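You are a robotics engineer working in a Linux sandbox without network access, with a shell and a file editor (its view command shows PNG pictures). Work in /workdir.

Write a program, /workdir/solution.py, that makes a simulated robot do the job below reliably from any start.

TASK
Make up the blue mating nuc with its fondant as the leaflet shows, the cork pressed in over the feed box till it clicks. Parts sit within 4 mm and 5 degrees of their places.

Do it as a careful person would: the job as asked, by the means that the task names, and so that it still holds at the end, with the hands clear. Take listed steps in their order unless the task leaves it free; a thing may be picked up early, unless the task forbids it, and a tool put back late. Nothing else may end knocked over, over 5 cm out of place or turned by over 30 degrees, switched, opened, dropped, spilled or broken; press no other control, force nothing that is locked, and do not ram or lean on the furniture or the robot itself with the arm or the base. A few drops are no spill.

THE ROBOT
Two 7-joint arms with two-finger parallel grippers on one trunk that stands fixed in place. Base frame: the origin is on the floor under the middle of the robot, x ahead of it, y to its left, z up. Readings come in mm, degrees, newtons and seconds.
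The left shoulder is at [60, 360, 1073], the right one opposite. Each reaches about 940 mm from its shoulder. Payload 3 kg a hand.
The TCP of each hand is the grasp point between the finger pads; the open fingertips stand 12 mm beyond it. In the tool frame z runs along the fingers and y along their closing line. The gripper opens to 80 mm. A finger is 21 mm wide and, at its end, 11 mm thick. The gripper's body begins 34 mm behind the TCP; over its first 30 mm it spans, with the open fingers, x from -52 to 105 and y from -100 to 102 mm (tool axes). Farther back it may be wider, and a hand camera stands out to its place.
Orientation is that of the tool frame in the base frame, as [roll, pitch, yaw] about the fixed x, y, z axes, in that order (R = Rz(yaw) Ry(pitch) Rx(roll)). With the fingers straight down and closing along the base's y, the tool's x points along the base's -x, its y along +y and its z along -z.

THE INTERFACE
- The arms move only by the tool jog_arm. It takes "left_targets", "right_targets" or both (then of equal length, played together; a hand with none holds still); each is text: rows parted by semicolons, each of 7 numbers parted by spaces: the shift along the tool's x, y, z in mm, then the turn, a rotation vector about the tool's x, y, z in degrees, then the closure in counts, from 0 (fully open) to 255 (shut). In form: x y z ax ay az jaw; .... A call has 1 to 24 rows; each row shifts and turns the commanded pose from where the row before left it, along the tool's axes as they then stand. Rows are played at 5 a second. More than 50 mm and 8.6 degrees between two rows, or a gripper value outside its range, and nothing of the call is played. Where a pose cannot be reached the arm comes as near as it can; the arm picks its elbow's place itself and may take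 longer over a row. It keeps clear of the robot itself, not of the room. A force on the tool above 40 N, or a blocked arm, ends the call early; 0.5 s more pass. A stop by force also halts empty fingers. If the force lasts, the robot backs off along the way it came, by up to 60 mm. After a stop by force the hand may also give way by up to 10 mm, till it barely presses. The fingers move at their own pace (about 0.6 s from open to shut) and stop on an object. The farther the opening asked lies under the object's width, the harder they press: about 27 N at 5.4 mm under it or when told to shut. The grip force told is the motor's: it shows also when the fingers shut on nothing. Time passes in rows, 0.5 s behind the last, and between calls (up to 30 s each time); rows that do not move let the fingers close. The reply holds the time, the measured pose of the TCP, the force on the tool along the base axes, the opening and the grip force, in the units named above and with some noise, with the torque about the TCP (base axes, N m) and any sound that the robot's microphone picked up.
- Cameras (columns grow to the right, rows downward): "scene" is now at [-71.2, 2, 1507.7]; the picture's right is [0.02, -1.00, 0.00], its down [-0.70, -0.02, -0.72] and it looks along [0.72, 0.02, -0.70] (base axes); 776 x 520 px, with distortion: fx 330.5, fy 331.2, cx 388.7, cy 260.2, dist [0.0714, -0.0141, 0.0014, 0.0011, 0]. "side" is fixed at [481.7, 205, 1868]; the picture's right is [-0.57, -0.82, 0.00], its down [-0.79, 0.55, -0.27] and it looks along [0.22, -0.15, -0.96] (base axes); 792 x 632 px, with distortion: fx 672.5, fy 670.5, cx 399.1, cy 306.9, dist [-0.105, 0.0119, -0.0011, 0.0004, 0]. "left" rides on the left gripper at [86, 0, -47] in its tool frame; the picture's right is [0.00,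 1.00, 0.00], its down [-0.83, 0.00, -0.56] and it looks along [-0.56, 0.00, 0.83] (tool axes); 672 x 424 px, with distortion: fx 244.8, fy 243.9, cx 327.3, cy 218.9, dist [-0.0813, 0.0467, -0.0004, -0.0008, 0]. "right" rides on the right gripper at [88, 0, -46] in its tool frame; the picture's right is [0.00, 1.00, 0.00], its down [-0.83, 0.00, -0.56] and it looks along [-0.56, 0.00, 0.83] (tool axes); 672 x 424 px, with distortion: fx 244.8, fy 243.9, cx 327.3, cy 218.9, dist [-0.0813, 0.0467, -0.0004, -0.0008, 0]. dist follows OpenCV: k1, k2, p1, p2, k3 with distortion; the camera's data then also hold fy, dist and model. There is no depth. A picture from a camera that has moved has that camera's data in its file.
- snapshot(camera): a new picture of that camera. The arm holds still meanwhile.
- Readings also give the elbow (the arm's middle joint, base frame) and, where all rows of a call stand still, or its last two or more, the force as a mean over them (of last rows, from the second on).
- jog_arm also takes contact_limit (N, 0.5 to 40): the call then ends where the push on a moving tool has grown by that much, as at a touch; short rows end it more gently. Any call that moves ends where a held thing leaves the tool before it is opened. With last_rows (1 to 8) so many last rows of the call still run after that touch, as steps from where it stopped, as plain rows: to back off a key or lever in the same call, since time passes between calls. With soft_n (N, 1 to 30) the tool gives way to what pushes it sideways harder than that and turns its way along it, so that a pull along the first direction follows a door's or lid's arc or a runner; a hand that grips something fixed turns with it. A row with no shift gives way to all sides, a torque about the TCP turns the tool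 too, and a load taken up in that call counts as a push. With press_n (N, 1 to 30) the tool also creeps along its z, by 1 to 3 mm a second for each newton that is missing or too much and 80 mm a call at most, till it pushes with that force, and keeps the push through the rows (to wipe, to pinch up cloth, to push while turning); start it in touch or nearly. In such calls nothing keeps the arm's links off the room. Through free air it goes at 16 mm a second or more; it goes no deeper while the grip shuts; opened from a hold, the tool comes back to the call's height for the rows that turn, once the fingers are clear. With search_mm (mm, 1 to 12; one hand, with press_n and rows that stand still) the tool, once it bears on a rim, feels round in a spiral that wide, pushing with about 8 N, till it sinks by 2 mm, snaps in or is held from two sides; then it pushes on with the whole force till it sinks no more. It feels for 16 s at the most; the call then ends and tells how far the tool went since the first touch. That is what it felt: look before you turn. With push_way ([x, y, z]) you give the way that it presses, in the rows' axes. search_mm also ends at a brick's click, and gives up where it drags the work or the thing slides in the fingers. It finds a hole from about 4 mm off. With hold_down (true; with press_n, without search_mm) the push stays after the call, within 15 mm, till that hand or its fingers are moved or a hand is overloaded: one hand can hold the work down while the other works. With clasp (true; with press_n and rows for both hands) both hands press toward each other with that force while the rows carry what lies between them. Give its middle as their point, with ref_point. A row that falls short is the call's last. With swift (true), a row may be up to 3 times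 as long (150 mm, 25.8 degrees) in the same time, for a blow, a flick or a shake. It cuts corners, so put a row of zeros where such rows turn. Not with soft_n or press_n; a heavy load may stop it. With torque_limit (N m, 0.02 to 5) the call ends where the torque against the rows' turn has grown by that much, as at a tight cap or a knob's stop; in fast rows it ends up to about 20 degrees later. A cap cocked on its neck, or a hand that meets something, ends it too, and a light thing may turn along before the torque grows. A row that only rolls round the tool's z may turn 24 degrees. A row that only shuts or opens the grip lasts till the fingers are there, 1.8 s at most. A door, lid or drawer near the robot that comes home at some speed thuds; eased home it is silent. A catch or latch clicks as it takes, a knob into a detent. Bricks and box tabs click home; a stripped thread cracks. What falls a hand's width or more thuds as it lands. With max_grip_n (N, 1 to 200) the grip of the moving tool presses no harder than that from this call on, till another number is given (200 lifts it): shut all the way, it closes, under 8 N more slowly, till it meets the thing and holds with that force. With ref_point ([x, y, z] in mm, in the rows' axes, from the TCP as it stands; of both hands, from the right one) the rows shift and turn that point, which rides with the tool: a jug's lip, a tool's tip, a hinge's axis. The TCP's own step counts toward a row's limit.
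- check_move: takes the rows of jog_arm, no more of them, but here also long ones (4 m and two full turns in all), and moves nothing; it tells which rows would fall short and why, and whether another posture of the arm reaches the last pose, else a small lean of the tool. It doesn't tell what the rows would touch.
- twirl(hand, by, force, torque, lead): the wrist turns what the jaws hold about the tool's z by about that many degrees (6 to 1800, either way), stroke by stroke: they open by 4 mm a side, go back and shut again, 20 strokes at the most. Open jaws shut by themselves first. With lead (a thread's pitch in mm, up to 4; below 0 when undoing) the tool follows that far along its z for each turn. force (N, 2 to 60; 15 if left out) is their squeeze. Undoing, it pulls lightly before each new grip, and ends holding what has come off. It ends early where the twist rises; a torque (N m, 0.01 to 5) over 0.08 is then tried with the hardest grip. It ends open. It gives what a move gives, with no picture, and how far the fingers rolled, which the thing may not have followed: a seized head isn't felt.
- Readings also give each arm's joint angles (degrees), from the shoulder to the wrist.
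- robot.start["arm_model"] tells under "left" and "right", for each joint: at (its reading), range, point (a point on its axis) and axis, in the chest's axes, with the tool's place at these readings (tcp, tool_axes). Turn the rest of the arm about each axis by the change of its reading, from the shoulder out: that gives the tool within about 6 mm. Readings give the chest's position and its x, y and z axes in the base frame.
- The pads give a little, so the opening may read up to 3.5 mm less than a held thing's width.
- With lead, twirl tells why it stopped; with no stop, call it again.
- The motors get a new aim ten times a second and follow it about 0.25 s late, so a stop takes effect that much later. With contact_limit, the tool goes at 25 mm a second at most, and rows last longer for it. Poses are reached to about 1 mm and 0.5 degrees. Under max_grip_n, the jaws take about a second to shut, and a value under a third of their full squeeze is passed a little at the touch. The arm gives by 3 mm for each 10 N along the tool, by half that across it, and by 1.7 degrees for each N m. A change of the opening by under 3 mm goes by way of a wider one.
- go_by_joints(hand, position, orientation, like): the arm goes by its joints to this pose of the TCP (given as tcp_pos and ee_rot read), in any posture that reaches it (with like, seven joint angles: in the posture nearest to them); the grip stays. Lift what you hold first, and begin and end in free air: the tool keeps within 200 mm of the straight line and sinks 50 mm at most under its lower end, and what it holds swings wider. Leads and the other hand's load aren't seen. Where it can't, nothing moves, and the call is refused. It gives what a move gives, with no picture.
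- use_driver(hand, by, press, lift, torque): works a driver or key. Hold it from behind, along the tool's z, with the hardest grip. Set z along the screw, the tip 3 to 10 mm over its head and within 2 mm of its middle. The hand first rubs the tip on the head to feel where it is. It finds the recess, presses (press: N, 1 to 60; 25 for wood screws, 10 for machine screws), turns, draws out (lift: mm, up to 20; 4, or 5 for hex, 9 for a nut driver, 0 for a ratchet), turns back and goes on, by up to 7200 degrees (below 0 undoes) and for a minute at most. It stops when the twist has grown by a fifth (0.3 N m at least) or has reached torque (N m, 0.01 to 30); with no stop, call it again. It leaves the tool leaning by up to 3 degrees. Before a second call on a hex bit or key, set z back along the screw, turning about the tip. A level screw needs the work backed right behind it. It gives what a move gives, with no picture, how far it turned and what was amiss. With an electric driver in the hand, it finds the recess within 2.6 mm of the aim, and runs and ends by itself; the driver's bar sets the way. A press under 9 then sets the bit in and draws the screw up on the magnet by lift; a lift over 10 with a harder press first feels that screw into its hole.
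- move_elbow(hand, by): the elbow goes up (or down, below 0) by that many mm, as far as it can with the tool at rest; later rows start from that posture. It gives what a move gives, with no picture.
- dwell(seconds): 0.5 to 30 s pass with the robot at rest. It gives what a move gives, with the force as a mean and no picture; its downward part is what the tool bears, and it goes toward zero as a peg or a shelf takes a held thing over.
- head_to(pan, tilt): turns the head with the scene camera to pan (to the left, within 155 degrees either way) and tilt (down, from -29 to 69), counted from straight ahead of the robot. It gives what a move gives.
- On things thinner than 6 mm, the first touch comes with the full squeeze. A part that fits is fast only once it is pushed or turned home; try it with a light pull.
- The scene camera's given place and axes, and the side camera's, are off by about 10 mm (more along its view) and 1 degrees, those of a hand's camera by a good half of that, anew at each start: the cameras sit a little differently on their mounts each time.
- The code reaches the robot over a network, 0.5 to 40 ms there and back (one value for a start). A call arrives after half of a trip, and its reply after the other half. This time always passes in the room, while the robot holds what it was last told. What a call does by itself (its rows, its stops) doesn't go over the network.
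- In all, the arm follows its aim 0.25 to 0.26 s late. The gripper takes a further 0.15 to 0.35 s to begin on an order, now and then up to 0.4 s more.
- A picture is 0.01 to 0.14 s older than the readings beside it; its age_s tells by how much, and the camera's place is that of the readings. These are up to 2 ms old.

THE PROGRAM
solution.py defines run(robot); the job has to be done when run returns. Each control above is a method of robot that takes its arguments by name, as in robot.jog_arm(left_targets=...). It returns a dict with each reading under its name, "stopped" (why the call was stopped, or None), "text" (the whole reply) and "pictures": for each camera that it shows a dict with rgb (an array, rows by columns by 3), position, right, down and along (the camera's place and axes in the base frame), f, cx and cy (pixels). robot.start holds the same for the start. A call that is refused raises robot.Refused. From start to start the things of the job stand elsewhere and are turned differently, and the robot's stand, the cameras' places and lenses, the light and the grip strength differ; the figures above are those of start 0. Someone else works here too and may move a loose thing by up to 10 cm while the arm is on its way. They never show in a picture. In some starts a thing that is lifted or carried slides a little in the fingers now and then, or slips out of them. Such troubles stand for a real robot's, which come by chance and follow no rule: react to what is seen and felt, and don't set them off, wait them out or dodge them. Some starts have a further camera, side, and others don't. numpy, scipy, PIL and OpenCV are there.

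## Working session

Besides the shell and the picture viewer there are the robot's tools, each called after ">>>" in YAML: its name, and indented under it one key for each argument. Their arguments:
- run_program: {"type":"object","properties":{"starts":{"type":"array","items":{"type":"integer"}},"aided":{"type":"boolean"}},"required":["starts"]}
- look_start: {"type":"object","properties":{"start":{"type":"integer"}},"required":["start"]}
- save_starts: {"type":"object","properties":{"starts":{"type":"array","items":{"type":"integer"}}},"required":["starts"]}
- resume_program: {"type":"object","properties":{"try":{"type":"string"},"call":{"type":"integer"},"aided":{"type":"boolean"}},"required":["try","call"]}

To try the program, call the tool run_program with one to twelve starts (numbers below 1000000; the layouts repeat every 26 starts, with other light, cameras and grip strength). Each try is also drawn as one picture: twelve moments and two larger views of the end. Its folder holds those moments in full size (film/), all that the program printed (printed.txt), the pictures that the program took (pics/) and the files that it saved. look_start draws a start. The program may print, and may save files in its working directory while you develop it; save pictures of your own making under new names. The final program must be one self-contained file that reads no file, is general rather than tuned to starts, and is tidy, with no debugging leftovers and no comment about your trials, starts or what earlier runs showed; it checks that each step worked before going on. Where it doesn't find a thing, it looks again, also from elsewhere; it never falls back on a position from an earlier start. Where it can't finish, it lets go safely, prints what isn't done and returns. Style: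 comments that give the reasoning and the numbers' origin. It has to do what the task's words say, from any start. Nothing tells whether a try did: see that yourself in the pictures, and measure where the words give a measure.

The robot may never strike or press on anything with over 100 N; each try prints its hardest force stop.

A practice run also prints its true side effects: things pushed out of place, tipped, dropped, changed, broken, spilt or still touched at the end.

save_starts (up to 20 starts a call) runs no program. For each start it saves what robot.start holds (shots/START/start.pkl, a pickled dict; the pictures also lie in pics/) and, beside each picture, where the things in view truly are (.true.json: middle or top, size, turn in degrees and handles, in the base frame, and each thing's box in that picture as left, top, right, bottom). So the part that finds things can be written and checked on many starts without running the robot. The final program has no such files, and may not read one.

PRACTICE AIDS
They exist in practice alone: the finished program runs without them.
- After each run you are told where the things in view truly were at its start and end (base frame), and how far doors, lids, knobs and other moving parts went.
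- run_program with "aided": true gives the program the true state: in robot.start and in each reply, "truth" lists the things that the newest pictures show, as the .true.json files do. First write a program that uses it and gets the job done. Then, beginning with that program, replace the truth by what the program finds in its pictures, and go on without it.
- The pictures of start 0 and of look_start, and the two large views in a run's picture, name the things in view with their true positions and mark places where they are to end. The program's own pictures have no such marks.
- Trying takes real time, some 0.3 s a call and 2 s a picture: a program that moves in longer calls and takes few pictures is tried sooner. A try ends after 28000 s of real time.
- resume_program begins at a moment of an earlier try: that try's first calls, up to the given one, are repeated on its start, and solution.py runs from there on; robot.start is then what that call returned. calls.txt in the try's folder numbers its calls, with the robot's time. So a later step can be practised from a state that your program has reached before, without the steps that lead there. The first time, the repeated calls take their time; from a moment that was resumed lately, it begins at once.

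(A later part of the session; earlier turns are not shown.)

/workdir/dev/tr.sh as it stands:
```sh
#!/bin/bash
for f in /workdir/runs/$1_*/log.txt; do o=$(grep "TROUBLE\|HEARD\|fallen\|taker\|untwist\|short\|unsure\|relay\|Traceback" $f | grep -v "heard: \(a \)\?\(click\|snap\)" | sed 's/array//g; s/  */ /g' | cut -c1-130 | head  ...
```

>>> run_program:
  starts: [252,249,278,270,253,254,255,257,258,259,260,262]

```text
start 252: the program ran to its end; ended at 581 s after 361 calls; force stops 0; side effects: none; picture: runs/052_start252/film.png
truly, at the start (base frame, mm): mating nuc middle [660.0, 33.0, 800.0], turned -87.0 degrees; comb frame middle [644.0, 365.0, 811.0], turned -95.0 degrees; comb frame middle [640.0, 320.0, 811.0], turned -95.0 degrees; comb frame middle [635.0, 275.0, 811.0], turned -95.0 degrees; comb frame middle [631.0, 230.0, 811.0], turned -95.0 degrees; entrance gate middle [887.0, 91.0, 801.0], turned -109.0 degrees; queen excluder middle [869.0, 39.0, 799.0], turned -109.0 degrees; vent screen middle [851.0, -14.0, 780.0], turned -109.0 degrees; feed box middle [674.0, -185.0, 790.0], turned -94.0 degrees; fondant block middle [649.0, -272.0, 783.0], turned -177.0 degrees; fondant block middle [657.0, -445.0, 783.0], turned 55.0 degrees; inner cover middle [849.0, -235.0, 750.0], turned -79.0 degrees; nuc roof middle [848.0, 291.0, 769.0], turned -94.0 degrees; cork middle [639.0, -342.0, 750.0], turned -177.0 degrees; frame stand middle [637.0, 298.0, 796.0], turned -95.0 degrees
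truly, at the end (base frame, mm): mating nuc middle [660.0, 33.0, 800.0], turned -87.0 degrees; comb frame middle [656.0, 108.0, 812.0], turned -87.0 degrees; comb frame middle [661.0, 10.0, 812.0], turned -87.0 degrees; comb frame middle [660.0, 43.0, 812.0], turned 93.0 degrees; comb frame middle [657.0, 76.0, 812.0], turned -87.0 degrees; entrance gate middle [655.0, 135.0, 803.0], turned -87.0 degrees; queen excluder middle [662.0, -11.0, 805.0], turned -87.0 degrees; vent screen middle [665.0, -92.0, 824.0], turned -87.0 degrees; feed box middle [664.0, -49.0, 802.0], turned -87.0 degrees; fondant block middle [687.0, -47.0, 799.0], turned -87.0 degrees; fondant block middle [641.0, -50.0, 799.0], turned 93.0 degrees; inner cover middle [660.0, 22.0, 870.0], turned -88.0 degrees; nuc roof middle [660.0, 20.0, 880.0], turned -87.0 degrees; cork middle [663.0, -48.0, 869.0], turned 65.0 degrees; comb honey pack middle [655.0, 720.0, 749.0], turned -85.0 degrees; brown gift box right inner wall middle [690.0, 853.0, 741.0], turned to -0.0 degrees (shut 90.0, open 0.0)
truly, parts that move: brown gift box right inner wall turns from 90 (shut) to 0 (open) degrees: -0 at the start, -0 to -0 on the way, -0 at the end
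The nuc is made up.

start 249: the program ran to its end; ended at 682 s after 436 calls; force stops 0; side effects: none; picture: runs/052_start249/film.png
truly, at the start (base frame, mm): mating nuc middle [646.0, 91.0, 800.0], turned -88.0 degrees; comb frame middle [647.0, 462.0, 811.0], turned -96.0 degrees; comb frame middle [642.0, 417.0, 811.0], turned -96.0 degrees; comb frame middle [637.0, 372.0, 811.0], turned -96.0 degrees; comb frame middle [632.0, 327.0, 811.0], turned -96.0 degrees; entrance gate middle [821.0, 130.0, 801.0], turned -83.0 degrees; queen excluder middle [827.0, 75.0, 799.0], turned -83.0 degrees; vent screen middle [834.0, 20.0, 780.0], turned -83.0 degrees; feed box middle [617.0, -117.0, 790.0], turned -95.0 degrees; fondant block middle [590.0, -209.0, 783.0], turned -178.0 degrees; fondant block middle [668.0, -282.0, 783.0], turned 179.0 degrees; inner cover middle [820.0, -218.0, 750.0], turned -105.0 degrees; nuc roof middle [841.0, 370.0, 769.0], turned -87.0 degrees; cork middle [598.0, -327.0, 750.0], turned 167.0 degrees; frame stand middle [640.0, 394.0, 796.0], turned -96.0 degrees
truly, at the end (base frame, mm): mating nuc middle [646.0, 90.0, 800.0], turned -88.0 degrees; comb frame middle [645.0, 100.0, 812.0], turned -88.0 degrees; comb frame middle [643.0, 165.0, 812.0], turned 92.0 degrees; comb frame middle [645.0, 132.0, 812.0], turned 92.0 degrees; comb frame middle [647.0, 66.0, 812.0], turned 92.0 degrees; entrance gate middle [642.0, 192.0, 803.0], turned -88.0 degrees; queen excluder middle [648.0, 46.0, 805.0], turned -88.0 degrees; vent screen middle [651.0, -36.0, 824.0], turned -88.0 degrees; feed box middle [649.0, 9.0, 802.0], turned 92.0 degrees; fondant block middle [673.0, 11.0, 799.0], turned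 -88.0 degrees; fondant block middle [625.0, 10.0, 799.0], turned -88.0 degrees; inner cover middle [645.0, 78.0, 870.0], turned -88.0 degrees; nuc roof middle [647.0, 77.0, 880.0], turned -88.0 degrees; cork middle [648.0, 9.0, 869.0], turned -118.0 degrees; comb honey pack middle [655.0, 770.0, 749.0], turned -85.0 degrees; frame stand middle [640.0, 394.0, 796.0], turned -96.0 degrees
The nuc is made up.

start 278: the program ran to its end; ended at 633 s after 394 calls; force stops 0; side effects: none; picture: runs/052_start278/film.png
truly, at the start (base frame, mm): mating nuc middle [660.0, 33.0, 800.0], turned -87.0 degrees; comb frame middle [644.0, 365.0, 811.0], turned -95.0 degrees; comb frame middle [640.0, 320.0, 811.0], turned -95.0 degrees; comb frame middle [635.0, 275.0, 811.0], turned -95.0 degrees; comb frame middle [631.0, 230.0, 811.0], turned -95.0 degrees; entrance gate middle [887.0, 91.0, 801.0], turned -109.0 degrees; queen excluder middle [869.0, 39.0, 799.0], turned -109.0 degrees; vent screen middle [851.0, -14.0, 780.0], turned -109.0 degrees; feed box middle [674.0, -185.0, 790.0], turned -94.0 degrees; fondant block middle [649.0, -272.0, 783.0], turned -177.0 degrees; fondant block middle [657.0, -445.0, 783.0], turned 55.0 degrees; inner cover middle [849.0, -235.0, 750.0], turned -79.0 degrees; nuc roof middle [848.0, 291.0, 769.0], turned -94.0 degrees; cork middle [639.0, -342.0, 750.0], turned -177.0 degrees; frame stand middle [637.0, 298.0, 796.0], turned -95.0 degrees
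truly, at the end (base frame, mm): mating nuc middle [660.0, 32.0, 800.0], turned -87.0 degrees; comb frame middle [655.0, 107.0, 812.0], turned 93.0 degrees; comb frame middle [658.0, 75.0, 812.0], turned 93.0 degrees; comb frame middle [662.0, 9.0, 812.0], turned 93.0 degrees; comb frame middle [661.0, 41.0, 812.0], turned -87.0 degrees; entrance gate middle [655.0, 134.0, 803.0], turned -87.0 degrees; queen excluder middle [662.0, -12.0, 805.0], turned -87.0 degrees; vent screen middle [667.0, -93.0, 824.0], turned -86.0 degrees; feed box middle [664.0, -49.0, 802.0], turned -87.0 degrees; fondant block middle [688.0, -47.0, 799.0], turned -87.0 degrees; fondant block middle [641.0, -49.0, 799.0], turned 93.0 degrees; inner cover middle [661.0, 20.0, 870.0], turned -87.0 degrees; nuc roof middle [661.0, 19.0, 880.0], turned -87.0 degrees; cork middle [665.0, -50.0, 869.0], turned 57.0 degrees; comb honey pack middle [655.0, 720.0, 749.0], turned -85.0 degrees; brown gift box right inner wall middle [690.0, 853.0, 741.0], turned to -0.0 degrees (shut 90.0, open 0.0)
truly, parts that move: brown gift box right inner wall turns from 90 (shut) to 0 (open) degrees: -0 at the start, -0 to -0 on the way, -0 at the end
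The nuc is made up.

start 270: the program ran to its end; ended at 662 s after 409 calls; force stops 0; side effects: none; picture: runs/052_start270/film.png
truly, at the start (base frame, mm): mating nuc middle [655.0, 115.0, 800.0], turned -93.0 degrees; comb frame middle [661.0, 439.0, 811.0], turned -96.0 degrees; comb frame middle [656.0, 394.0, 811.0], turned -96.0 degrees; comb frame middle [651.0, 350.0, 811.0], turned -96.0 degrees; comb frame middle [647.0, 305.0, 811.0], turned -96.0 degrees; entrance gate middle [832.0, 116.0, 801.0], turned -65.0 degrees; queen excluder middle [855.0, 66.0, 799.0], turned -65.0 degrees; vent screen middle [879.0, 16.0, 780.0], turned -65.0 degrees; feed box middle [634.0, -163.0, 790.0], turned -89.0 degrees; fondant block middle [768.0, -366.0, 783.0], turned 121.0 degrees; fondant block middle [591.0, -379.0, 783.0], turned 17.0 degrees; inner cover middle [814.0, -190.0, 750.0], turned -89.0 degrees; nuc roof middle [847.0, 344.0, 769.0], turned -89.0 degrees; cork middle [636.0, -305.0, 750.0], turned 47.0 degrees; frame stand middle [654.0, 372.0, 796.0], turned -96.0 degrees
truly, at the end (base frame, mm): mating nuc middle [655.0, 115.0, 800.0], turned -92.0 degrees; comb frame middle [656.0, 125.0, 812.0], turned -92.0 degrees; comb frame middle [658.0, 191.0, 812.0], turned -93.0 degrees; comb frame middle [657.0, 157.0, 812.0], turned 87.0 degrees; comb frame middle [654.0, 91.0, 812.0], turned 88.0 degrees; entrance gate middle [659.0, 218.0, 803.0], turned 88.0 degrees; queen excluder middle [654.0, 71.0, 805.0], turned -92.0 degrees; vent screen middle [651.0, -11.0, 824.0], turned -92.0 degrees; feed box middle [653.0, 34.0, 802.0], turned -92.0 degrees; fondant block middle [677.0, 33.0, 799.0], turned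 -92.0 degrees; fondant block middle [630.0, 35.0, 799.0], turned 88.0 degrees; inner cover middle [655.0, 104.0, 870.0], turned -92.0 degrees; nuc roof middle [654.0, 103.0, 880.0], turned -93.0 degrees; cork middle [652.0, 34.0, 869.0], turned 104.0 degrees; comb honey pack middle [655.0, 770.0, 749.0], turned -85.0 degrees; brown gift box right inner wall middle [690.0, 903.0, 741.0], turned to -0.0 degrees (shut 90.0, open 0.0)
truly, parts that move: brown gift box right inner wall turns from 90 (shut) to 0 (open) degrees: -0 at the start, -0 to -0 on the way, -0 at the end
The nuc is made up.

start 253: the program ran to its end; ended at 617 s after 372 calls; force stops 0; side effects: none; picture: runs/052_start253/film.png
truly, at the start (base frame, mm): mating nuc middle [661.0, 53.0, 800.0], turned -88.0 degrees; comb frame middle [650.0, 416.0, 811.0], turned -100.0 degrees; comb frame middle [643.0, 372.0, 811.0], turned -100.0 degrees; comb frame middle [635.0, 328.0, 811.0], turned -100.0 degrees; comb frame middle [627.0, 283.0, 811.0], turned -100.0 degrees; entrance gate middle [819.0, 60.0, 801.0], turned -89.0 degrees; queen excluder middle [821.0, 5.0, 799.0], turned -89.0 degrees; vent screen middle [822.0, -51.0, 780.0], turned -89.0 degrees; feed box middle [615.0, -162.0, 790.0], turned -104.0 degrees; fondant block middle [661.0, -257.0, 783.0], turned 14.0 degrees; fondant block middle [675.0, -383.0, 783.0], turned -28.0 degrees; inner cover middle [823.0, -273.0, 750.0], turned -92.0 degrees; nuc roof middle [844.0, 259.0, 769.0], turned -88.0 degrees; cork middle [597.0, -352.0, 750.0], turned 78.0 degrees; frame stand middle [639.0, 350.0, 796.0], turned -100.0 degrees; slotted block middle [821.0, 3.0, 753.0], turned -89.0 degrees
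truly, at the end (base frame, mm): mating nuc middle [661.0, 53.0, 800.0], turned -87.0 degrees; comb frame middle [657.0, 128.0, 812.0], turned -88.0 degrees; comb frame middle [658.0, 94.0, 812.0], turned 93.0 degrees; comb frame middle [661.0, 62.0, 812.0], turned 93.0 degrees; comb frame middle [661.0, 29.0, 812.0], turned 93.0 degrees; entrance gate middle [656.0, 155.0, 803.0], turned -87.0 degrees; queen excluder middle [662.0, 9.0, 805.0], turned -88.0 degrees; vent screen middle [667.0, -73.0, 824.0], turned 92.0 degrees; feed box middle [665.0, -30.0, 802.0], turned -87.0 degrees; fondant block middle [642.0, -30.0, 799.0], turned 93.0 degrees; fondant block middle [689.0, -27.0, 799.0], turned 93.0 degrees; inner cover middle [662.0, 41.0, 870.0], turned -87.0 degrees; nuc roof middle [661.0, 40.0, 880.0], turned -88.0 degrees; cork middle [665.0, -29.0, 869.0], turned 50.0 degrees; comb honey pack middle [655.0, 720.0, 749.0], turned -85.0 degrees; brown gift box right inner wall middle [690.0, 853.0, 741.0], turned to -0.0 degrees (shut 90.0, open 0.0)
truly, parts that move: brown gift box right inner wall turns from 90 (shut) to 0 (open) degrees: -0 at the start, -0 to -0 on the way, -0 at the end
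The nuc is made up.

start 254: the program ran to its end; ended at 669 s after 417 calls; force stops 0; side effects: none; picture: runs/052_start254/film.png
truly, at the start (base frame, mm): mating nuc middle [658.0, 20.0, 800.0], turned -89.0 degrees; comb frame middle [644.0, 341.0, 811.0], turned -83.0 degrees; comb frame middle [649.0, 296.0, 811.0], turned -83.0 degrees; comb frame middle [654.0, 251.0, 811.0], turned -83.0 degrees; comb frame middle [659.0, 207.0, 811.0], turned -83.0 degrees; entrance gate middle [803.0, 81.0, 801.0], turned -64.0 degrees; queen excluder middle [827.0, 31.0, 799.0], turned -64.0 degrees; vent screen middle [852.0, -19.0, 780.0], turned -64.0 degrees; feed box middle [610.0, -238.0, 790.0], turned -4.0 degrees; fondant block middle [600.0, -361.0, 783.0], turned 169.0 degrees; fondant block middle [737.0, -235.0, 783.0], turned 15.0 degrees; inner cover middle [875.0, -222.0, 750.0], turned -81.0 degrees; nuc roof middle [849.0, 328.0, 769.0], turned -88.0 degrees; cork middle [718.0, -422.0, 750.0], turned 120.0 degrees; frame stand middle [652.0, 274.0, 796.0], turned -83.0 degrees
truly, at the end (base frame, mm): mating nuc middle [658.0, 20.0, 800.0], turned -89.0 degrees; comb frame middle [657.0, 94.0, 812.0], turned 91.0 degrees; comb frame middle [658.0, 62.0, 812.0], turned 91.0 degrees; comb frame middle [659.0, -5.0, 812.0], turned 90.0 degrees; comb frame middle [659.0, 28.0, 812.0], turned -89.0 degrees; entrance gate middle [658.0, 121.0, 803.0], turned -89.0 degrees; queen excluder middle [659.0, -25.0, 805.0], turned -90.0 degrees; vent screen middle [660.0, -106.0, 824.0], turned -89.0 degrees; feed box middle [659.0, -61.0, 802.0], turned -90.0 degrees; fondant block middle [683.0, -60.0, 799.0], turned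 -90.0 degrees; fondant block middle [635.0, -61.0, 799.0], turned 90.0 degrees; inner cover middle [658.0, 6.0, 870.0], turned -89.0 degrees; nuc roof middle [659.0, 7.0, 880.0], turned -89.0 degrees; cork middle [659.0, -64.0, 869.0], turned 0.0 degrees; comb honey pack middle [655.0, 720.0, 749.0], turned -85.0 degrees; brown gift box right inner wall middle [690.0, 853.0, 741.0], turned to -0.0 degrees (shut 90.0, open 0.0)
truly, parts that move: brown gift box right inner wall turns from 90 (shut) to 0 (open) degrees: -0 at the start, -0 to -0 on the way, -0 at the end
The nuc is made up.

start 255: the program ran to its end; ended at 664 s after 413 calls; force stops 0; side effects: none; picture: runs/052_start255/film.png
truly, at the start (base frame, mm): mating nuc middle [650.0, 62.0, 800.0], turned -94.0 degrees; comb frame middle [629.0, 421.0, 811.0], turned -76.0 degrees; comb frame middle [640.0, 378.0, 811.0], turned -76.0 degrees; comb frame middle [650.0, 334.0, 811.0], turned -76.0 degrees; comb frame middle [661.0, 290.0, 811.0], turned -76.0 degrees; entrance gate middle [816.0, 77.0, 801.0], turned -67.0 degrees; queen excluder middle [837.0, 26.0, 799.0], turned -67.0 degrees; vent screen middle [859.0, -25.0, 780.0], turned -67.0 degrees; feed box middle [619.0, -175.0, 790.0], turned -167.0 degrees; fondant block middle [735.0, -422.0, 783.0], turned 165.0 degrees; fondant block middle [716.0, -215.0, 783.0], turned -114.0 degrees; inner cover middle [832.0, -234.0, 750.0], turned -90.0 degrees; nuc roof middle [839.0, 292.0, 769.0], turned -90.0 degrees; cork middle [606.0, -307.0, 750.0], turned 24.0 degrees; frame stand middle [645.0, 356.0, 796.0], turned -76.0 degrees; slotted block middle [838.0, 24.0, 753.0], turned -67.0 degrees
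truly, at the end (base frame, mm): mating nuc middle [650.0, 62.0, 800.0], turned -94.0 degrees; comb frame middle [651.0, 71.0, 812.0], turned 86.0 degrees; comb frame middle [652.0, 104.0, 812.0], turned -94.0 degrees; comb frame middle [655.0, 137.0, 812.0], turned 86.0 degrees; comb frame middle [648.0, 38.0, 812.0], turned -94.0 degrees; entrance gate middle [656.0, 164.0, 803.0], turned 86.0 degrees; queen excluder middle [646.0, 18.0, 805.0], turned -94.0 degrees; vent screen middle [642.0, -63.0, 824.0], turned 86.0 degrees; feed box middle [644.0, -19.0, 802.0], turned -93.0 degrees; fondant block middle [666.0, -22.0, 799.0], turned -94.0 degrees; fondant block middle [621.0, -18.0, 799.0], turned -94.0 degrees; inner cover middle [650.0, 52.0, 870.0], turned -94.0 degrees; nuc roof middle [650.0, 51.0, 880.0], turned -94.0 degrees; cork middle [645.0, -18.0, 869.0], turned -13.0 degrees; comb honey pack middle [655.0, 720.0, 749.0], turned -85.0 degrees; brown gift box right inner wall middle [690.0, 853.0, 741.0], turned to -0.0 degrees (shut 90.0, open 0.0)
truly, parts that move: brown gift box right inner wall turns from 90 (shut) to 0 (open) degrees: -0 at the start, -0 to -0 on the way, -0 at the end
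The nuc is made up.

start 257: the program ran to its end; ended at 598 s after 353 calls; force stops 0; side effects: none; picture: runs/052_start257/film.png
truly, at the start (base frame, mm): mating nuc middle [645.0, -32.0, 800.0], turned -92.0 degrees; comb frame middle [651.0, 291.0, 811.0], turned -86.0 degrees; comb frame middle [654.0, 246.0, 811.0], turned -86.0 degrees; comb frame middle [658.0, 202.0, 811.0], turned -86.0 degrees; comb frame middle [661.0, 157.0, 811.0], turned -86.0 degrees; entrance gate middle [841.0, -1.0, 801.0], turned -104.0 degrees; queen excluder middle [828.0, -54.0, 799.0], turned -104.0 degrees; vent screen middle [815.0, -108.0, 780.0], turned -104.0 degrees; feed box middle [616.0, -255.0, 790.0], turned 25.0 degrees; fondant block middle [728.0, -304.0, 783.0], turned 29.0 degrees; fondant block middle [611.0, -384.0, 783.0], turned -44.0 degrees; inner cover middle [852.0, -376.0, 750.0], turned 92.0 degrees; nuc roof middle [845.0, 216.0, 769.0], turned -83.0 degrees; cork middle [723.0, -519.0, 750.0], turned -19.0 degrees; frame stand middle [656.0, 224.0, 796.0], turned -86.0 degrees
truly, at the end (base frame, mm): mating nuc middle [646.0, -33.0, 800.0], turned -92.0 degrees; comb frame middle [646.0, -23.0, 812.0], turned 88.0 degrees; comb frame middle [646.0, -57.0, 812.0], turned 88.0 degrees; comb frame middle [649.0, 42.0, 812.0], turned 88.0 degrees; comb frame middle [647.0, 9.0, 812.0], turned 88.0 degrees; entrance gate middle [650.0, 69.0, 803.0], turned -92.0 degrees; queen excluder middle [644.0, -76.0, 805.0], turned -92.0 degrees; vent screen middle [641.0, -159.0, 824.0], turned 88.0 degrees; feed box middle [643.0, -114.0, 802.0], turned 88.0 degrees; fondant block middle [620.0, -112.0, 799.0],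 turned 88.0 degrees; fondant block middle [666.0, -114.0, 799.0], turned 88.0 degrees; inner cover middle [645.0, -44.0, 870.0], turned -92.0 degrees; nuc roof middle [644.0, -45.0, 880.0], turned -92.0 degrees; cork middle [642.0, -114.0, 869.0], turned -131.0 degrees; comb honey pack middle [655.0, 620.0, 749.0], turned -85.0 degrees; brown gift box right inner wall middle [690.0, 753.0, 741.0], turned to -0.0 degrees (shut 90.0, open 0.0)
truly, parts that move: brown gift box right inner wall turns from 90 (shut) to 0 (open) degrees: -0 at the start, -0 to -0 on the way, -0 at the end
The nuc is made up.

start 258: the program ran to its end; ended at 640 s after 397 calls; force stops 0; side effects: none; picture: runs/052_start258/film.png
truly, at the start (base frame, mm): mating nuc middle [625.0, 152.0, 800.0], turned -91.0 degrees; comb frame middle [634.0, 500.0, 811.0], turned -79.0 degrees; comb frame middle [642.0, 455.0, 811.0], turned -79.0 degrees; comb frame middle [651.0, 411.0, 811.0], turned -79.0 degrees; comb frame middle [660.0, 367.0, 811.0], turned -79.0 degrees; entrance gate middle [801.0, 144.0, 801.0], turned -93.0 degrees; queen excluder middle [798.0, 89.0, 799.0], turned -93.0 degrees; vent screen middle [795.0, 34.0, 780.0], turned -93.0 degrees; feed box middle [654.0, -56.0, 790.0], turned -81.0 degrees; fondant block middle [592.0, -172.0, 783.0], turned 40.0 degrees; fondant block middle [684.0, -154.0, 783.0], turned 18.0 degrees; inner cover middle [840.0, -176.0, 750.0], turned 71.0 degrees; nuc roof middle [868.0, 328.0, 769.0], turned -87.0 degrees; cork middle [670.0, -226.0, 750.0], turned -2.0 degrees; frame stand middle [647.0, 433.0, 796.0], turned -79.0 degrees; slotted block middle [798.0, 87.0, 753.0], turned -93.0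 degrees
truly, at the end (base frame, mm): mating nuc middle [625.0, 152.0, 800.0], turned -91.0 degrees; comb frame middle [624.0, 127.0, 812.0], turned 89.0 degrees; comb frame middle [625.0, 161.0, 812.0], turned -91.0 degrees; comb frame middle [624.0, 193.0, 812.0], turned -91.0 degrees; comb frame middle [626.0, 226.0, 812.0], turned -91.0 degrees; entrance gate middle [626.0, 253.0, 803.0], turned -90.0 degrees; queen excluder middle [625.0, 108.0, 805.0], turned -91.0 degrees; vent screen middle [623.0, 25.0, 824.0], turned 90.0 degrees; feed box middle [624.0, 71.0, 802.0], turned 88.0 degrees; fondant block middle [599.0, 72.0, 799.0], turned 90.0 degrees; fondant block middle [647.0, 71.0, 799.0], turned 89.0 degrees; inner cover middle [625.0, 140.0, 870.0], turned -91.0 degrees; nuc roof middle [625.0, 139.0, 880.0], turned -90.0 degrees; cork middle [624.0, 70.0, 869.0], turned 67.0 degrees; comb honey pack middle [655.0, 820.0, 749.0], turned -85.0 degrees; frame stand middle [647.0, 433.0, 796.0], turned -79.0 degrees
The nuc is made up.

start 259: the program ran to its end; ended at 653 s after 407 calls; force stops 0; side effects: none; picture: runs/052_start259/film.png
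truly, at the start (base frame, mm): mating nuc middle [632.0, 57.0, 800.0], turned -87.0 degrees; comb frame middle [625.0, 411.0, 811.0], turned -93.0 degrees; comb frame middle [623.0, 366.0, 811.0], turned -93.0 degrees; comb frame middle [620.0, 321.0, 811.0], turned -93.0 degrees; comb frame middle [618.0, 277.0, 811.0], turned -93.0 degrees; entrance gate middle [828.0, 93.0, 801.0], turned -68.0 degrees; queen excluder middle [848.0, 42.0, 799.0], turned -68.0 degrees; vent screen middle [869.0, -10.0, 780.0], turned -68.0 degrees; feed box middle [677.0, -416.0, 790.0], turned -145.0 degrees; fondant block middle [600.0, -279.0, 783.0], turned -34.0 degrees; fondant block middle [686.0, -263.0, 783.0], turned 89.0 degrees; inner cover middle [843.0, -214.0, 750.0], turned -82.0 degrees; nuc roof middle [820.0, 314.0, 769.0], turned -90.0 degrees; cork middle [686.0, -150.0, 750.0], turned -13.0 degrees; frame stand middle [622.0, 344.0, 796.0], turned -93.0 degrees
truly, at the end (base frame, mm): mating nuc middle [632.0, 56.0, 800.0], turned -87.0 degrees; comb frame middle [631.0, 98.0, 812.0], turned -86.0 degrees; comb frame middle [627.0, 131.0, 812.0], turned 93.0 degrees; comb frame middle [631.0, 66.0, 812.0], turned 93.0 degrees; comb frame middle [634.0, 33.0, 812.0], turned 94.0 degrees; entrance gate middle [626.0, 158.0, 803.0], turned 93.0 degrees; queen excluder middle [635.0, 13.0, 805.0], turned 93.0 degrees; vent screen middle [639.0, -69.0, 824.0], turned -87.0 degrees; feed box middle [638.0, -23.0, 802.0], turned -87.0 degrees; fondant block middle [661.0, -23.0, 799.0], turned 93.0 degrees; fondant block middle [613.0, -26.0, 799.0], turned 93.0 degrees; inner cover middle [634.0, 44.0, 870.0], turned -87.0 degrees; nuc roof middle [633.0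, 44.0, 880.0], turned -87.0 degrees; cork middle [638.0, -26.0, 869.0], turned -110.0 degrees; comb honey pack middle [655.0, 720.0, 749.0], turned -85.0 degrees; brown gift box right inner wall middle [690.0, 853.0, 741.0], turned to -0.0 degrees (shut 90.0, open 0.0)
truly, parts that move: brown gift box right inner wall turns from 90 (shut) to 0 (open) degrees: -0 at the start, -0 to -0 on the way, -0 at the end
The nuc is made up.

start 260: the program ran to its end; ended at 632 s after 398 calls; force stops 0; side effects: none; picture: runs/052_start260/film.png
truly, at the start (base frame, mm): mating nuc middle [648.0, 25.0, 800.0], turned -92.0 degrees; comb frame middle [653.0, 388.0, 811.0], turned -87.0 degrees; comb frame middle [655.0, 343.0, 811.0], turned -87.0 degrees; comb frame middle [657.0, 298.0, 811.0], turned -87.0 degrees; comb frame middle [660.0, 253.0, 811.0], turned -87.0 degrees; entrance gate middle [815.0, 87.0, 801.0], turned -80.0 degrees; queen excluder middle [825.0, 33.0, 799.0], turned -80.0 degrees; vent screen middle [834.0, -22.0, 780.0], turned -80.0 degrees; feed box middle [609.0, -191.0, 790.0], turned -92.0 degrees; fondant block middle [618.0, -368.0, 783.0], turned -164.0 degrees; fondant block middle [645.0, -286.0, 783.0], turned -120.0 degrees; inner cover middle [868.0, -251.0, 750.0], turned 96.0 degrees; nuc roof middle [858.0, 320.0, 769.0], turned 87.0 degrees; cork middle [703.0, -150.0, 750.0], turned -82.0 degrees; frame stand middle [656.0, 320.0, 796.0], turned -87.0 degrees
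truly, at the end (base frame, mm): mating nuc middle [648.0, 25.0, 800.0], turned -91.0 degrees; comb frame middle [649.0, 100.0, 812.0], turned -91.0 degrees; comb frame middle [650.0, 66.0, 812.0], turned 89.0 degrees; comb frame middle [647.0, 1.0, 812.0], turned 89.0 degrees; comb frame middle [648.0, 33.0, 812.0], turned 89.0 degrees; entrance gate middle [651.0, 126.0, 803.0], turned -91.0 degrees; queen excluder middle [646.0, -20.0, 805.0], turned -91.0 degrees; vent screen middle [644.0, -101.0, 824.0], turned 89.0 degrees; feed box middle [646.0, -56.0, 802.0], turned -92.0 degrees; fondant block middle [622.0, -57.0, 799.0], turned -92.0 degrees; fondant block middle [669.0, -56.0, 799.0], turned -91.0 degrees; inner cover middle [647.0, 12.0, 870.0], turned -91.0 degrees; nuc roof middle [648.0, 12.0, 880.0], turned 89.0 degrees; cork middle [645.0, -58.0, 869.0], turned -23.0 degrees; comb honey pack middle [655.0, 720.0, 749.0], turned -85.0 degrees; brown gift box right inner wall middle [690.0, 853.0, 741.0], turned to -0.0 degrees (shut 90.0, open 0.0)
truly, parts that move: brown gift box right inner wall turns from 90 (shut) to 0 (open) degrees: -0 at the start, -0 to -0 on the way, -0 at the end
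The nuc is made up.

start 262: the program ran to its end; ended at 692 s after 410 calls; force stops 0; side effects: none; picture: runs/052_start262/film.png
truly, at the start (base frame, mm): mating nuc middle [645.0, -66.0, 800.0], turned -92.0 degrees; comb frame middle [649.0, 288.0, 811.0], turned -91.0 degrees; comb frame middle [648.0, 243.0, 811.0], turned -91.0 degrees; comb frame middle [647.0, 198.0, 811.0], turned -91.0 degrees; comb frame middle [646.0, 153.0, 811.0], turned -91.0 degrees; entrance gate middle [839.0, -8.0, 801.0], turned -62.0 degrees; queen excluder middle [865.0, -56.0, 799.0], turned -62.0 degrees; vent screen middle [891.0, -106.0, 780.0], turned -62.0 degrees; feed box middle [648.0, -268.0, 790.0], turned -75.0 degrees; fondant block middle [623.0, -356.0, 783.0], turned 179.0 degrees; fondant block middle [642.0, -445.0, 783.0], turned -180.0 degrees; inner cover middle [840.0, -372.0, 750.0], turned -99.0 degrees; nuc roof middle [822.0, 296.0, 769.0], turned 93.0 degrees; cork middle [593.0, -512.0, 750.0], turned -120.0 degrees; frame stand middle [647.0, 221.0, 796.0], turned -91.0 degrees
truly, at the end (base frame, mm): mating nuc middle [645.0, -65.0, 800.0], turned -92.0 degrees; comb frame middle [643.0, -89.0, 812.0], turned -92.0 degrees; comb frame middle [645.0, -57.0, 812.0], turned -92.0 degrees; comb frame middle [645.0, -23.0, 812.0], turned -92.0 degrees; comb frame middle [647.0, 10.0, 812.0], turned -92.0 degrees; entrance gate middle [648.0, 37.0, 803.0], turned -92.0 degrees; queen excluder middle [643.0, -110.0, 805.0], turned 88.0 degrees; vent screen middle [640.0, -191.0, 824.0], turned -92.0 degrees; feed box middle [642.0, -147.0, 802.0], turned -92.0 degrees; fondant block middle [666.0, -148.0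, 799.0], turned -92.0 degrees; fondant block middle [618.0, -146.0, 799.0], turned -92.0 degrees; inner cover middle [644.0, -77.0, 870.0], turned -92.0 degrees; nuc roof middle [644.0, -79.0, 880.0], turned 88.0 degrees; cork middle [642.0, -147.0, 869.0], turned -42.0 degrees; comb honey pack middle [655.0, 620.0, 749.0], turned -85.0 degrees; brown gift box right inner wall middle [690.0, 753.0, 741.0], turned to -0.0 degrees (shut 90.0, open 0.0)
truly, parts that move: brown gift box right inner wall turns from 90 (shut) to 0 (open) degrees: -0 at the start, -0 to -0 on the way, -0 at the end
The nuc is made up.
```

```bash
cd /workdir; bash dev/tr.sh 052 | cut -c1-140 | head -40; mkdir -p bak/dev_052; cp dev/*.py bak/dev_052/; python3 dev/final.py; cp solution.py bak/final_052.py; python3 tmp/unused.py solution.py; grep -nE "_bad|# dev|log\(|show\(|pickle|open\(|FIRST|truth|start [0-9]|trial|earlier run" solution.py; tail -42 solution.py; cat tmp/meas38.py | head -50
```

```text
== /workdir/runs/052_start254/log.txt
TROUBLE roof the roof is not where it was t 558.9
 unsure 0.0
 unsure 0.0
== /workdir/runs/052_start255/log.txt
TROUBLE cork the cork is not where it was t 546.1
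== /workdir/runs/052_start258/log.txt
 relay [ 850. -300. 740. 0. 0. 0.]
== /workdir/runs/052_start262/log.txt
TROUBLE feed box the part slipped out t 248.5
 fallen (([ 647.5, -277.3, 797.6]), ([ 3.4, -99.9, -0.4])) 0.88
 fallen (([ 643.8, -279.5, 789.7]), ([ 0.4, 0. , 100. ])) 0.76
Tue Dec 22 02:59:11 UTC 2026
2182 lines; longest 128
[]
533:        logs = np.log(colours + 1)
565:            self.maps[blur] = directions(np.log(self.rgb + 15), blur)
        yield Step(kit.feed_box, nuc, shift(FEED_X, 0, FLOOR), [RIM - FLOOR])
        # Only in the middle of the feed box can the fingers follow a block down. The second has
        # to fall the last 35 mm beside the first and may jostle it, so that is looked at again.
        first = Step(kit.fondant[0], nuc, shift(FEED_X, 23.5, 16), [RIM - 16], 9, (0, -23.5))
        yield first
        yield Step(kit.fondant[1], nuc, shift(FEED_X, -23.5, 16), [RIM - 16], 9, (0, -1))
        yield first
        for frame, x in zip(kit.frames, FRAME_XS[::-1]):
            yield Step(frame, nuc, shift(x, 0, 25), [95, 11])
        cover = Step(kit.cover, nuc, shift(z=RIM), [0], 9)
        # Nothing but friction holds the cover while the cork is pressed, so it is looked at again.
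        closing = cover, Step(kit.cork, kit.cover, shift(HOLE_X, 0, 0), [5]), cover
        yield from closing
        yield Step(kit.roof, nuc, shift(z=111), [30, 9], 3, beneath=closing)

    def build(self):
        self.calibrate()
        self.take_stock()
        with contextlib.suppress(Trouble):  # what stays hidden may show once other parts are out of the way
            self.search(*self.kit.things)
        for step in self.steps():
            self.accomplish(step)
            self.doubts.pop(step.thing, None)
            if step.thing.placed and not step.fulfilled():
                self.doubts[step.thing] = f"The {step.thing.name} may sit more than 4 mm or 5 degrees from its place."
            elif step.thing is self.kit.cork and not self.rig.latched:
                self.doubts[step.thing] = "The cork was pressed in, but no click was heard."

    def run(self):
        try:
            self.build()
        except Exception as fault:  # whatever stops the work, a refused call included, the hands still have to be cleared
            print(f"Stopped: {fault}.")
        for tidy in (self.free_hands, *(functools.partial(self.stand_aside, arm) for arm in self.rig.arms)):
            with contextlib.suppress(Trouble, self.rig.robot.Refused):
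                tidy()
        undone = [thing.name for thing in self.kit.things if thing.grips and not thing.placed]
        print(f"Not in place: {', '.join(undone)}." if undone else "The nuc is made up.", *self.doubts.values())


def run(robot):
    Job(robot).run()
import numpy as np
# end poses as reported: nuc | 4 frames | gate | excluder | vent | feed box | fondants | cover | roof | cork  (x,y,z,yaw)
D={
190:"659 -172 800 -79|645 -97 812 101;652 -130 812 101;657 -163 812 101;664 -195 812 101|638 -72 803 101|668 -216 805 101|683 -295 824 101|674 -252 802 101|698 -247 799 101;652 -256 799 -79|661 -184 870 -79|662 -184 880 101|674 -253 869 0",
191:"659 92 800 -90|660 134 812 90;660 166 812 90;659 100 812 90;659 68 812 -89|659 194 803 90|658 48 805 90|659 -35 824 -90|660 9 802 90|636 11 799 90;683 11 799 90|659 79 870 -90|658 80 880 -90|658 9 869 0",
192:"655 114 800 -92|657 157 812 -92;655 123 812 -92;657 189 812 -92;653 91 812 88|658 216 803 88|654 71 805 88|649 -12 824 -92|651 32 802 -92|675 33 799 -92|655 103 870 -92|653 101 880 -92|653 33 869 0",
193:"629 -66 800 -88|631 -89 812 -88;628 -58 812 92;626 9 812 -88;627 -25 812 92|626 35 803 -88|631 -111 805 -88|634 -192 824 92|632 -148 802 -87|655 -146 799 92;609 -149 799 -88|630 -78 870 -88|629 -80 880 -88|633 -148 869 0",
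194:"641 37 800 -88|637 111 812 -88;642 13 812 93;641 46 812 92;640 79 812 92|636 138 803 93|643 -8 805 -88|647 -90 824 92|644 -45 802 93|668 -43 799 92;619 -46 799 93|642 25 870 -88|642 23 880 -87|645 -45 869 0",
195:"659 56 800 -87|655 131 812 -87;657 99 812 93;660 32 812 93;658 65 812 93|654 158 803 -87|661 13 805 -87|666 -70 824 -87|663 -24 802 93|687 -24 799 93;639 -25 799 -86|660 44 870 -87|660 44 880 -87|664 -26 869 0",
196:"635 -72 800 -88|635 -97 812 92;634 -63 812 92;633 -30 812 92;632 2 812 92|632 29 803 -88|636 -116 805 -88|638 -198 824 -88|637 -153 802 -88|612 -155 799 92;661 -153 799 -88|634 -84 870 -89|633 -83 880 92|635 -154 869 0",
197:"646 90 800 -89|646 99 812 -89;644 131 812 -88;645 165 812 -88;647 66 812 91|643 192 803 -89|647 47 805 91|648 -36 824 -89|648 8 802 91|672 10 799 91;624 9 799 -89|646 79 870 -89|646 78 880 -89|648 9 869 0",
198:"649 66 800 -89|649 75 812 91;649 107 812 91;647 141 812 -90;649 42 812 91|649 168 803 91|651 23 805 -89|651 -60 824 91|651 -15 802 91|627 -14 799 91;673 -15 799 91|650 54 870 -89|650 54 880 -89|651 -16 869 0",
199:"628 28 800 -80|615 101 812 -79;620 68 812 -80;627 36 812 100;633 4 812 101|610 128 803 100|636 -16 805 -80|651 -96 824 -80|644 -52 802 -80|665 -47 799 -79;620 -57 799 -80|630 16 870 -80|630 15 880 -80|642 -53 869 0",
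200:"660 33 800 -87|657 109 812 93;662 9 812 93;661 43 812 93;658 75 812 92|655 136 803 -87|663 -11 805 -87|666 -93 824 -87|665 -48 802 93|689 -46 799 -87;641 -50 799 92|661 21 870 -87|661 21 880 -87|665 -49 869 0",
201:"660 53 800 -88|658 129 812 -87;658 96 812 -88;661 62 812 92;662 29 812 -88|656 156 803 -88|661 10 805 -88|667 -72 824 -88|663 -28 802 -88|641 -29 799 92;688 -26 799 92|661 41 870 -88|660 40 880 -88|664 -29 869 0"}
names='frame gate excluder vent feedbox fondant cover roof cork'.split()
seats=[[(x,0,812) for x in(-87,-54,-21,12)],[(-114,0,803)],[(32.2,0,805)],[(114,0,824)],[(69.7,0,802)],[(69.7,y,799) for y in(-23.5,23.5)],[(0,0,870)],[(0,0,880)],[(70,0,869)]]
for s,t in D.items():
    g=[[np.array(p.split(),float) for p in q.split(';')] for q in t.split('|')]
    n=g[0][0];a=np.radians(n[3]);R=np.array([[np.cos(a),-np.sin(a)],[np.sin(a),np.cos(a)]]);o=n[:2]+R@[12,0]
    out=[];ang=0
    for nm,ps,ss in zip(names,g[1:],seats):
        d=[min(np.linalg.norm(np.r_[R.T@(p[:2]-o),p[2]]-q) for q in ss) for p in ps]
        if nm!='cork': ang=max(ang,*[abs((p[3]-n[3]+90)%180-90) for p in ps])
        out.append(f'{nm} {max(d):.1f}')
    print(s,' '.join(out),'| worst turn',ang)
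```

```bash
cd /workdir; sed -n '/STEP roof/,$p' runs/052_start254/log.txt | grep -v "  found [^r]\|  at \|\[v" | cut -c1-170; echo; grep "relay" -B2 -A32 runs/052_start258/log.txt | grep -v "  found [^f]\|found frame\|  at \|\[v" | cut -c1-170
```

```text
STEP roof t 553.7
 plan left [847.7 329.3 790.    0.    0.  -87.4] open 36 price 4.6
  see roof [-0.5 -0.8  0.1] 1.0
  see roof [-3.2 -1.3 -1.3] 0.02
  found roof [884.9 399.9  92.6] 0.92
TROUBLE roof the roof is not where it was t 558.9
  elbow [  43.   -6.  -36.  131.  -20.   22. -157.]
  elbow [  43.   -6.  -36.  131.  -20.   22. -157.]
  found roof [883.4 400.4  92.7] 0.73
  unsure 0.0
  fits [94 34 27 19]
 placed [ 1.3  0.1  0.1 -0.1 -0.   0.1] 0.95
  fits [71 71]
 placed [ 0.1 -0.5 -0.4  0.2 -0.  -0. ] 0.71
  fits [77 46 38 31]
 placed [ 1.1  0.1  0.  -0.  -0.1  0.1] 0.77
 slide left [ 1.4 30.   0. ] [836.9 453.3 787.8  -0.  -10.    2.7]
  see roof [-1.  -1.6  0.1] 0.98
  see roof [ 0.  -0.1  0. ] 0.84
  STOP left row 9 (left hand): the force on the tool changed by as much [839.7 452.3 789.8] goal [840.4 452.5 782.2] [0.4, 0.2, 1.5]
  elbow [  48.   -7.  -40.  131.  -24.   22. -154.]
  elbow [  48.   -7.  -40.  131.  -24.   22. -154.]
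  found roof [856.7 401.9  93.2] 0.77
  unsure 0.0
  fits [97 37 29 21]
 placed [ 1.2  0.   0.1 -0.2 -0.   0. ] 0.98
  fits [66 63]
 placed [-0.1 -0.9 -0.3  0.1  0.  -0. ] 0.66
  fits [73 49 40 29]
 placed [ 1.2  0.  -0.  -0.  -0.1  0.1] 0.74
 plan left [855.7 401.8 793.    5.   -0.  -86.8] open 36 price 6.5
  see roof [-0.6 -1.2 -0. ] 1.0
  see roof [-0.3 -0.1  0.1] 0.79
 grip 20.5 20 21.1 [0.5, -0.9, 1.3]
 held [ 1.  -0.4  0.7  0.3  0.1 -0.1] 0.95
  see nuc [-0.4 -0.4 -0. ] 1.0
  down 0.0 [ 0.3  0.4 -0.2] [-0.2, -0.3, -0.5] 19.7
  fits [99 32 17  8]
 placed [-0.6 -0.4 -0.1 -0.2 -0.1  0.1] 0.99

STEP inner cover t 488.9
 relay [ 850. -300.  740.    0.    0.    0.]
 plan right [ 765.4 -191.2  759.     0.     0.    70.7] open 26 price 1.5
  see inner cover [-0.5  0.6 -0. ] 0.91
  see inner cover [-0.3  0.3 -0.1] 0.95
 grip 9.6 10 35.5 [-0.8, 0.4, 0.0]
  elbow [  39.   -6.  -32.  131.  -20.   21. -156.]
  elbow [  39.   -6.  -32.  131.  -20.   21. -156.]
 plan right [ 811.9 -364.3  759.     0.     0.   180. ] open 26 price 2.6
  see inner cover [-0.7 -0.1  0. ] 0.95
  see inner cover [-1.1 -0.4 -0.1] 0.96
 grip 9.7 10 35.8 [-0.1, 0.7, -0.3]
 held [ 1.  -0.2  0.7  0.   0.1 -0. ] 0.97
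  see nuc [0.2 0.2 0. ] 0.9
```

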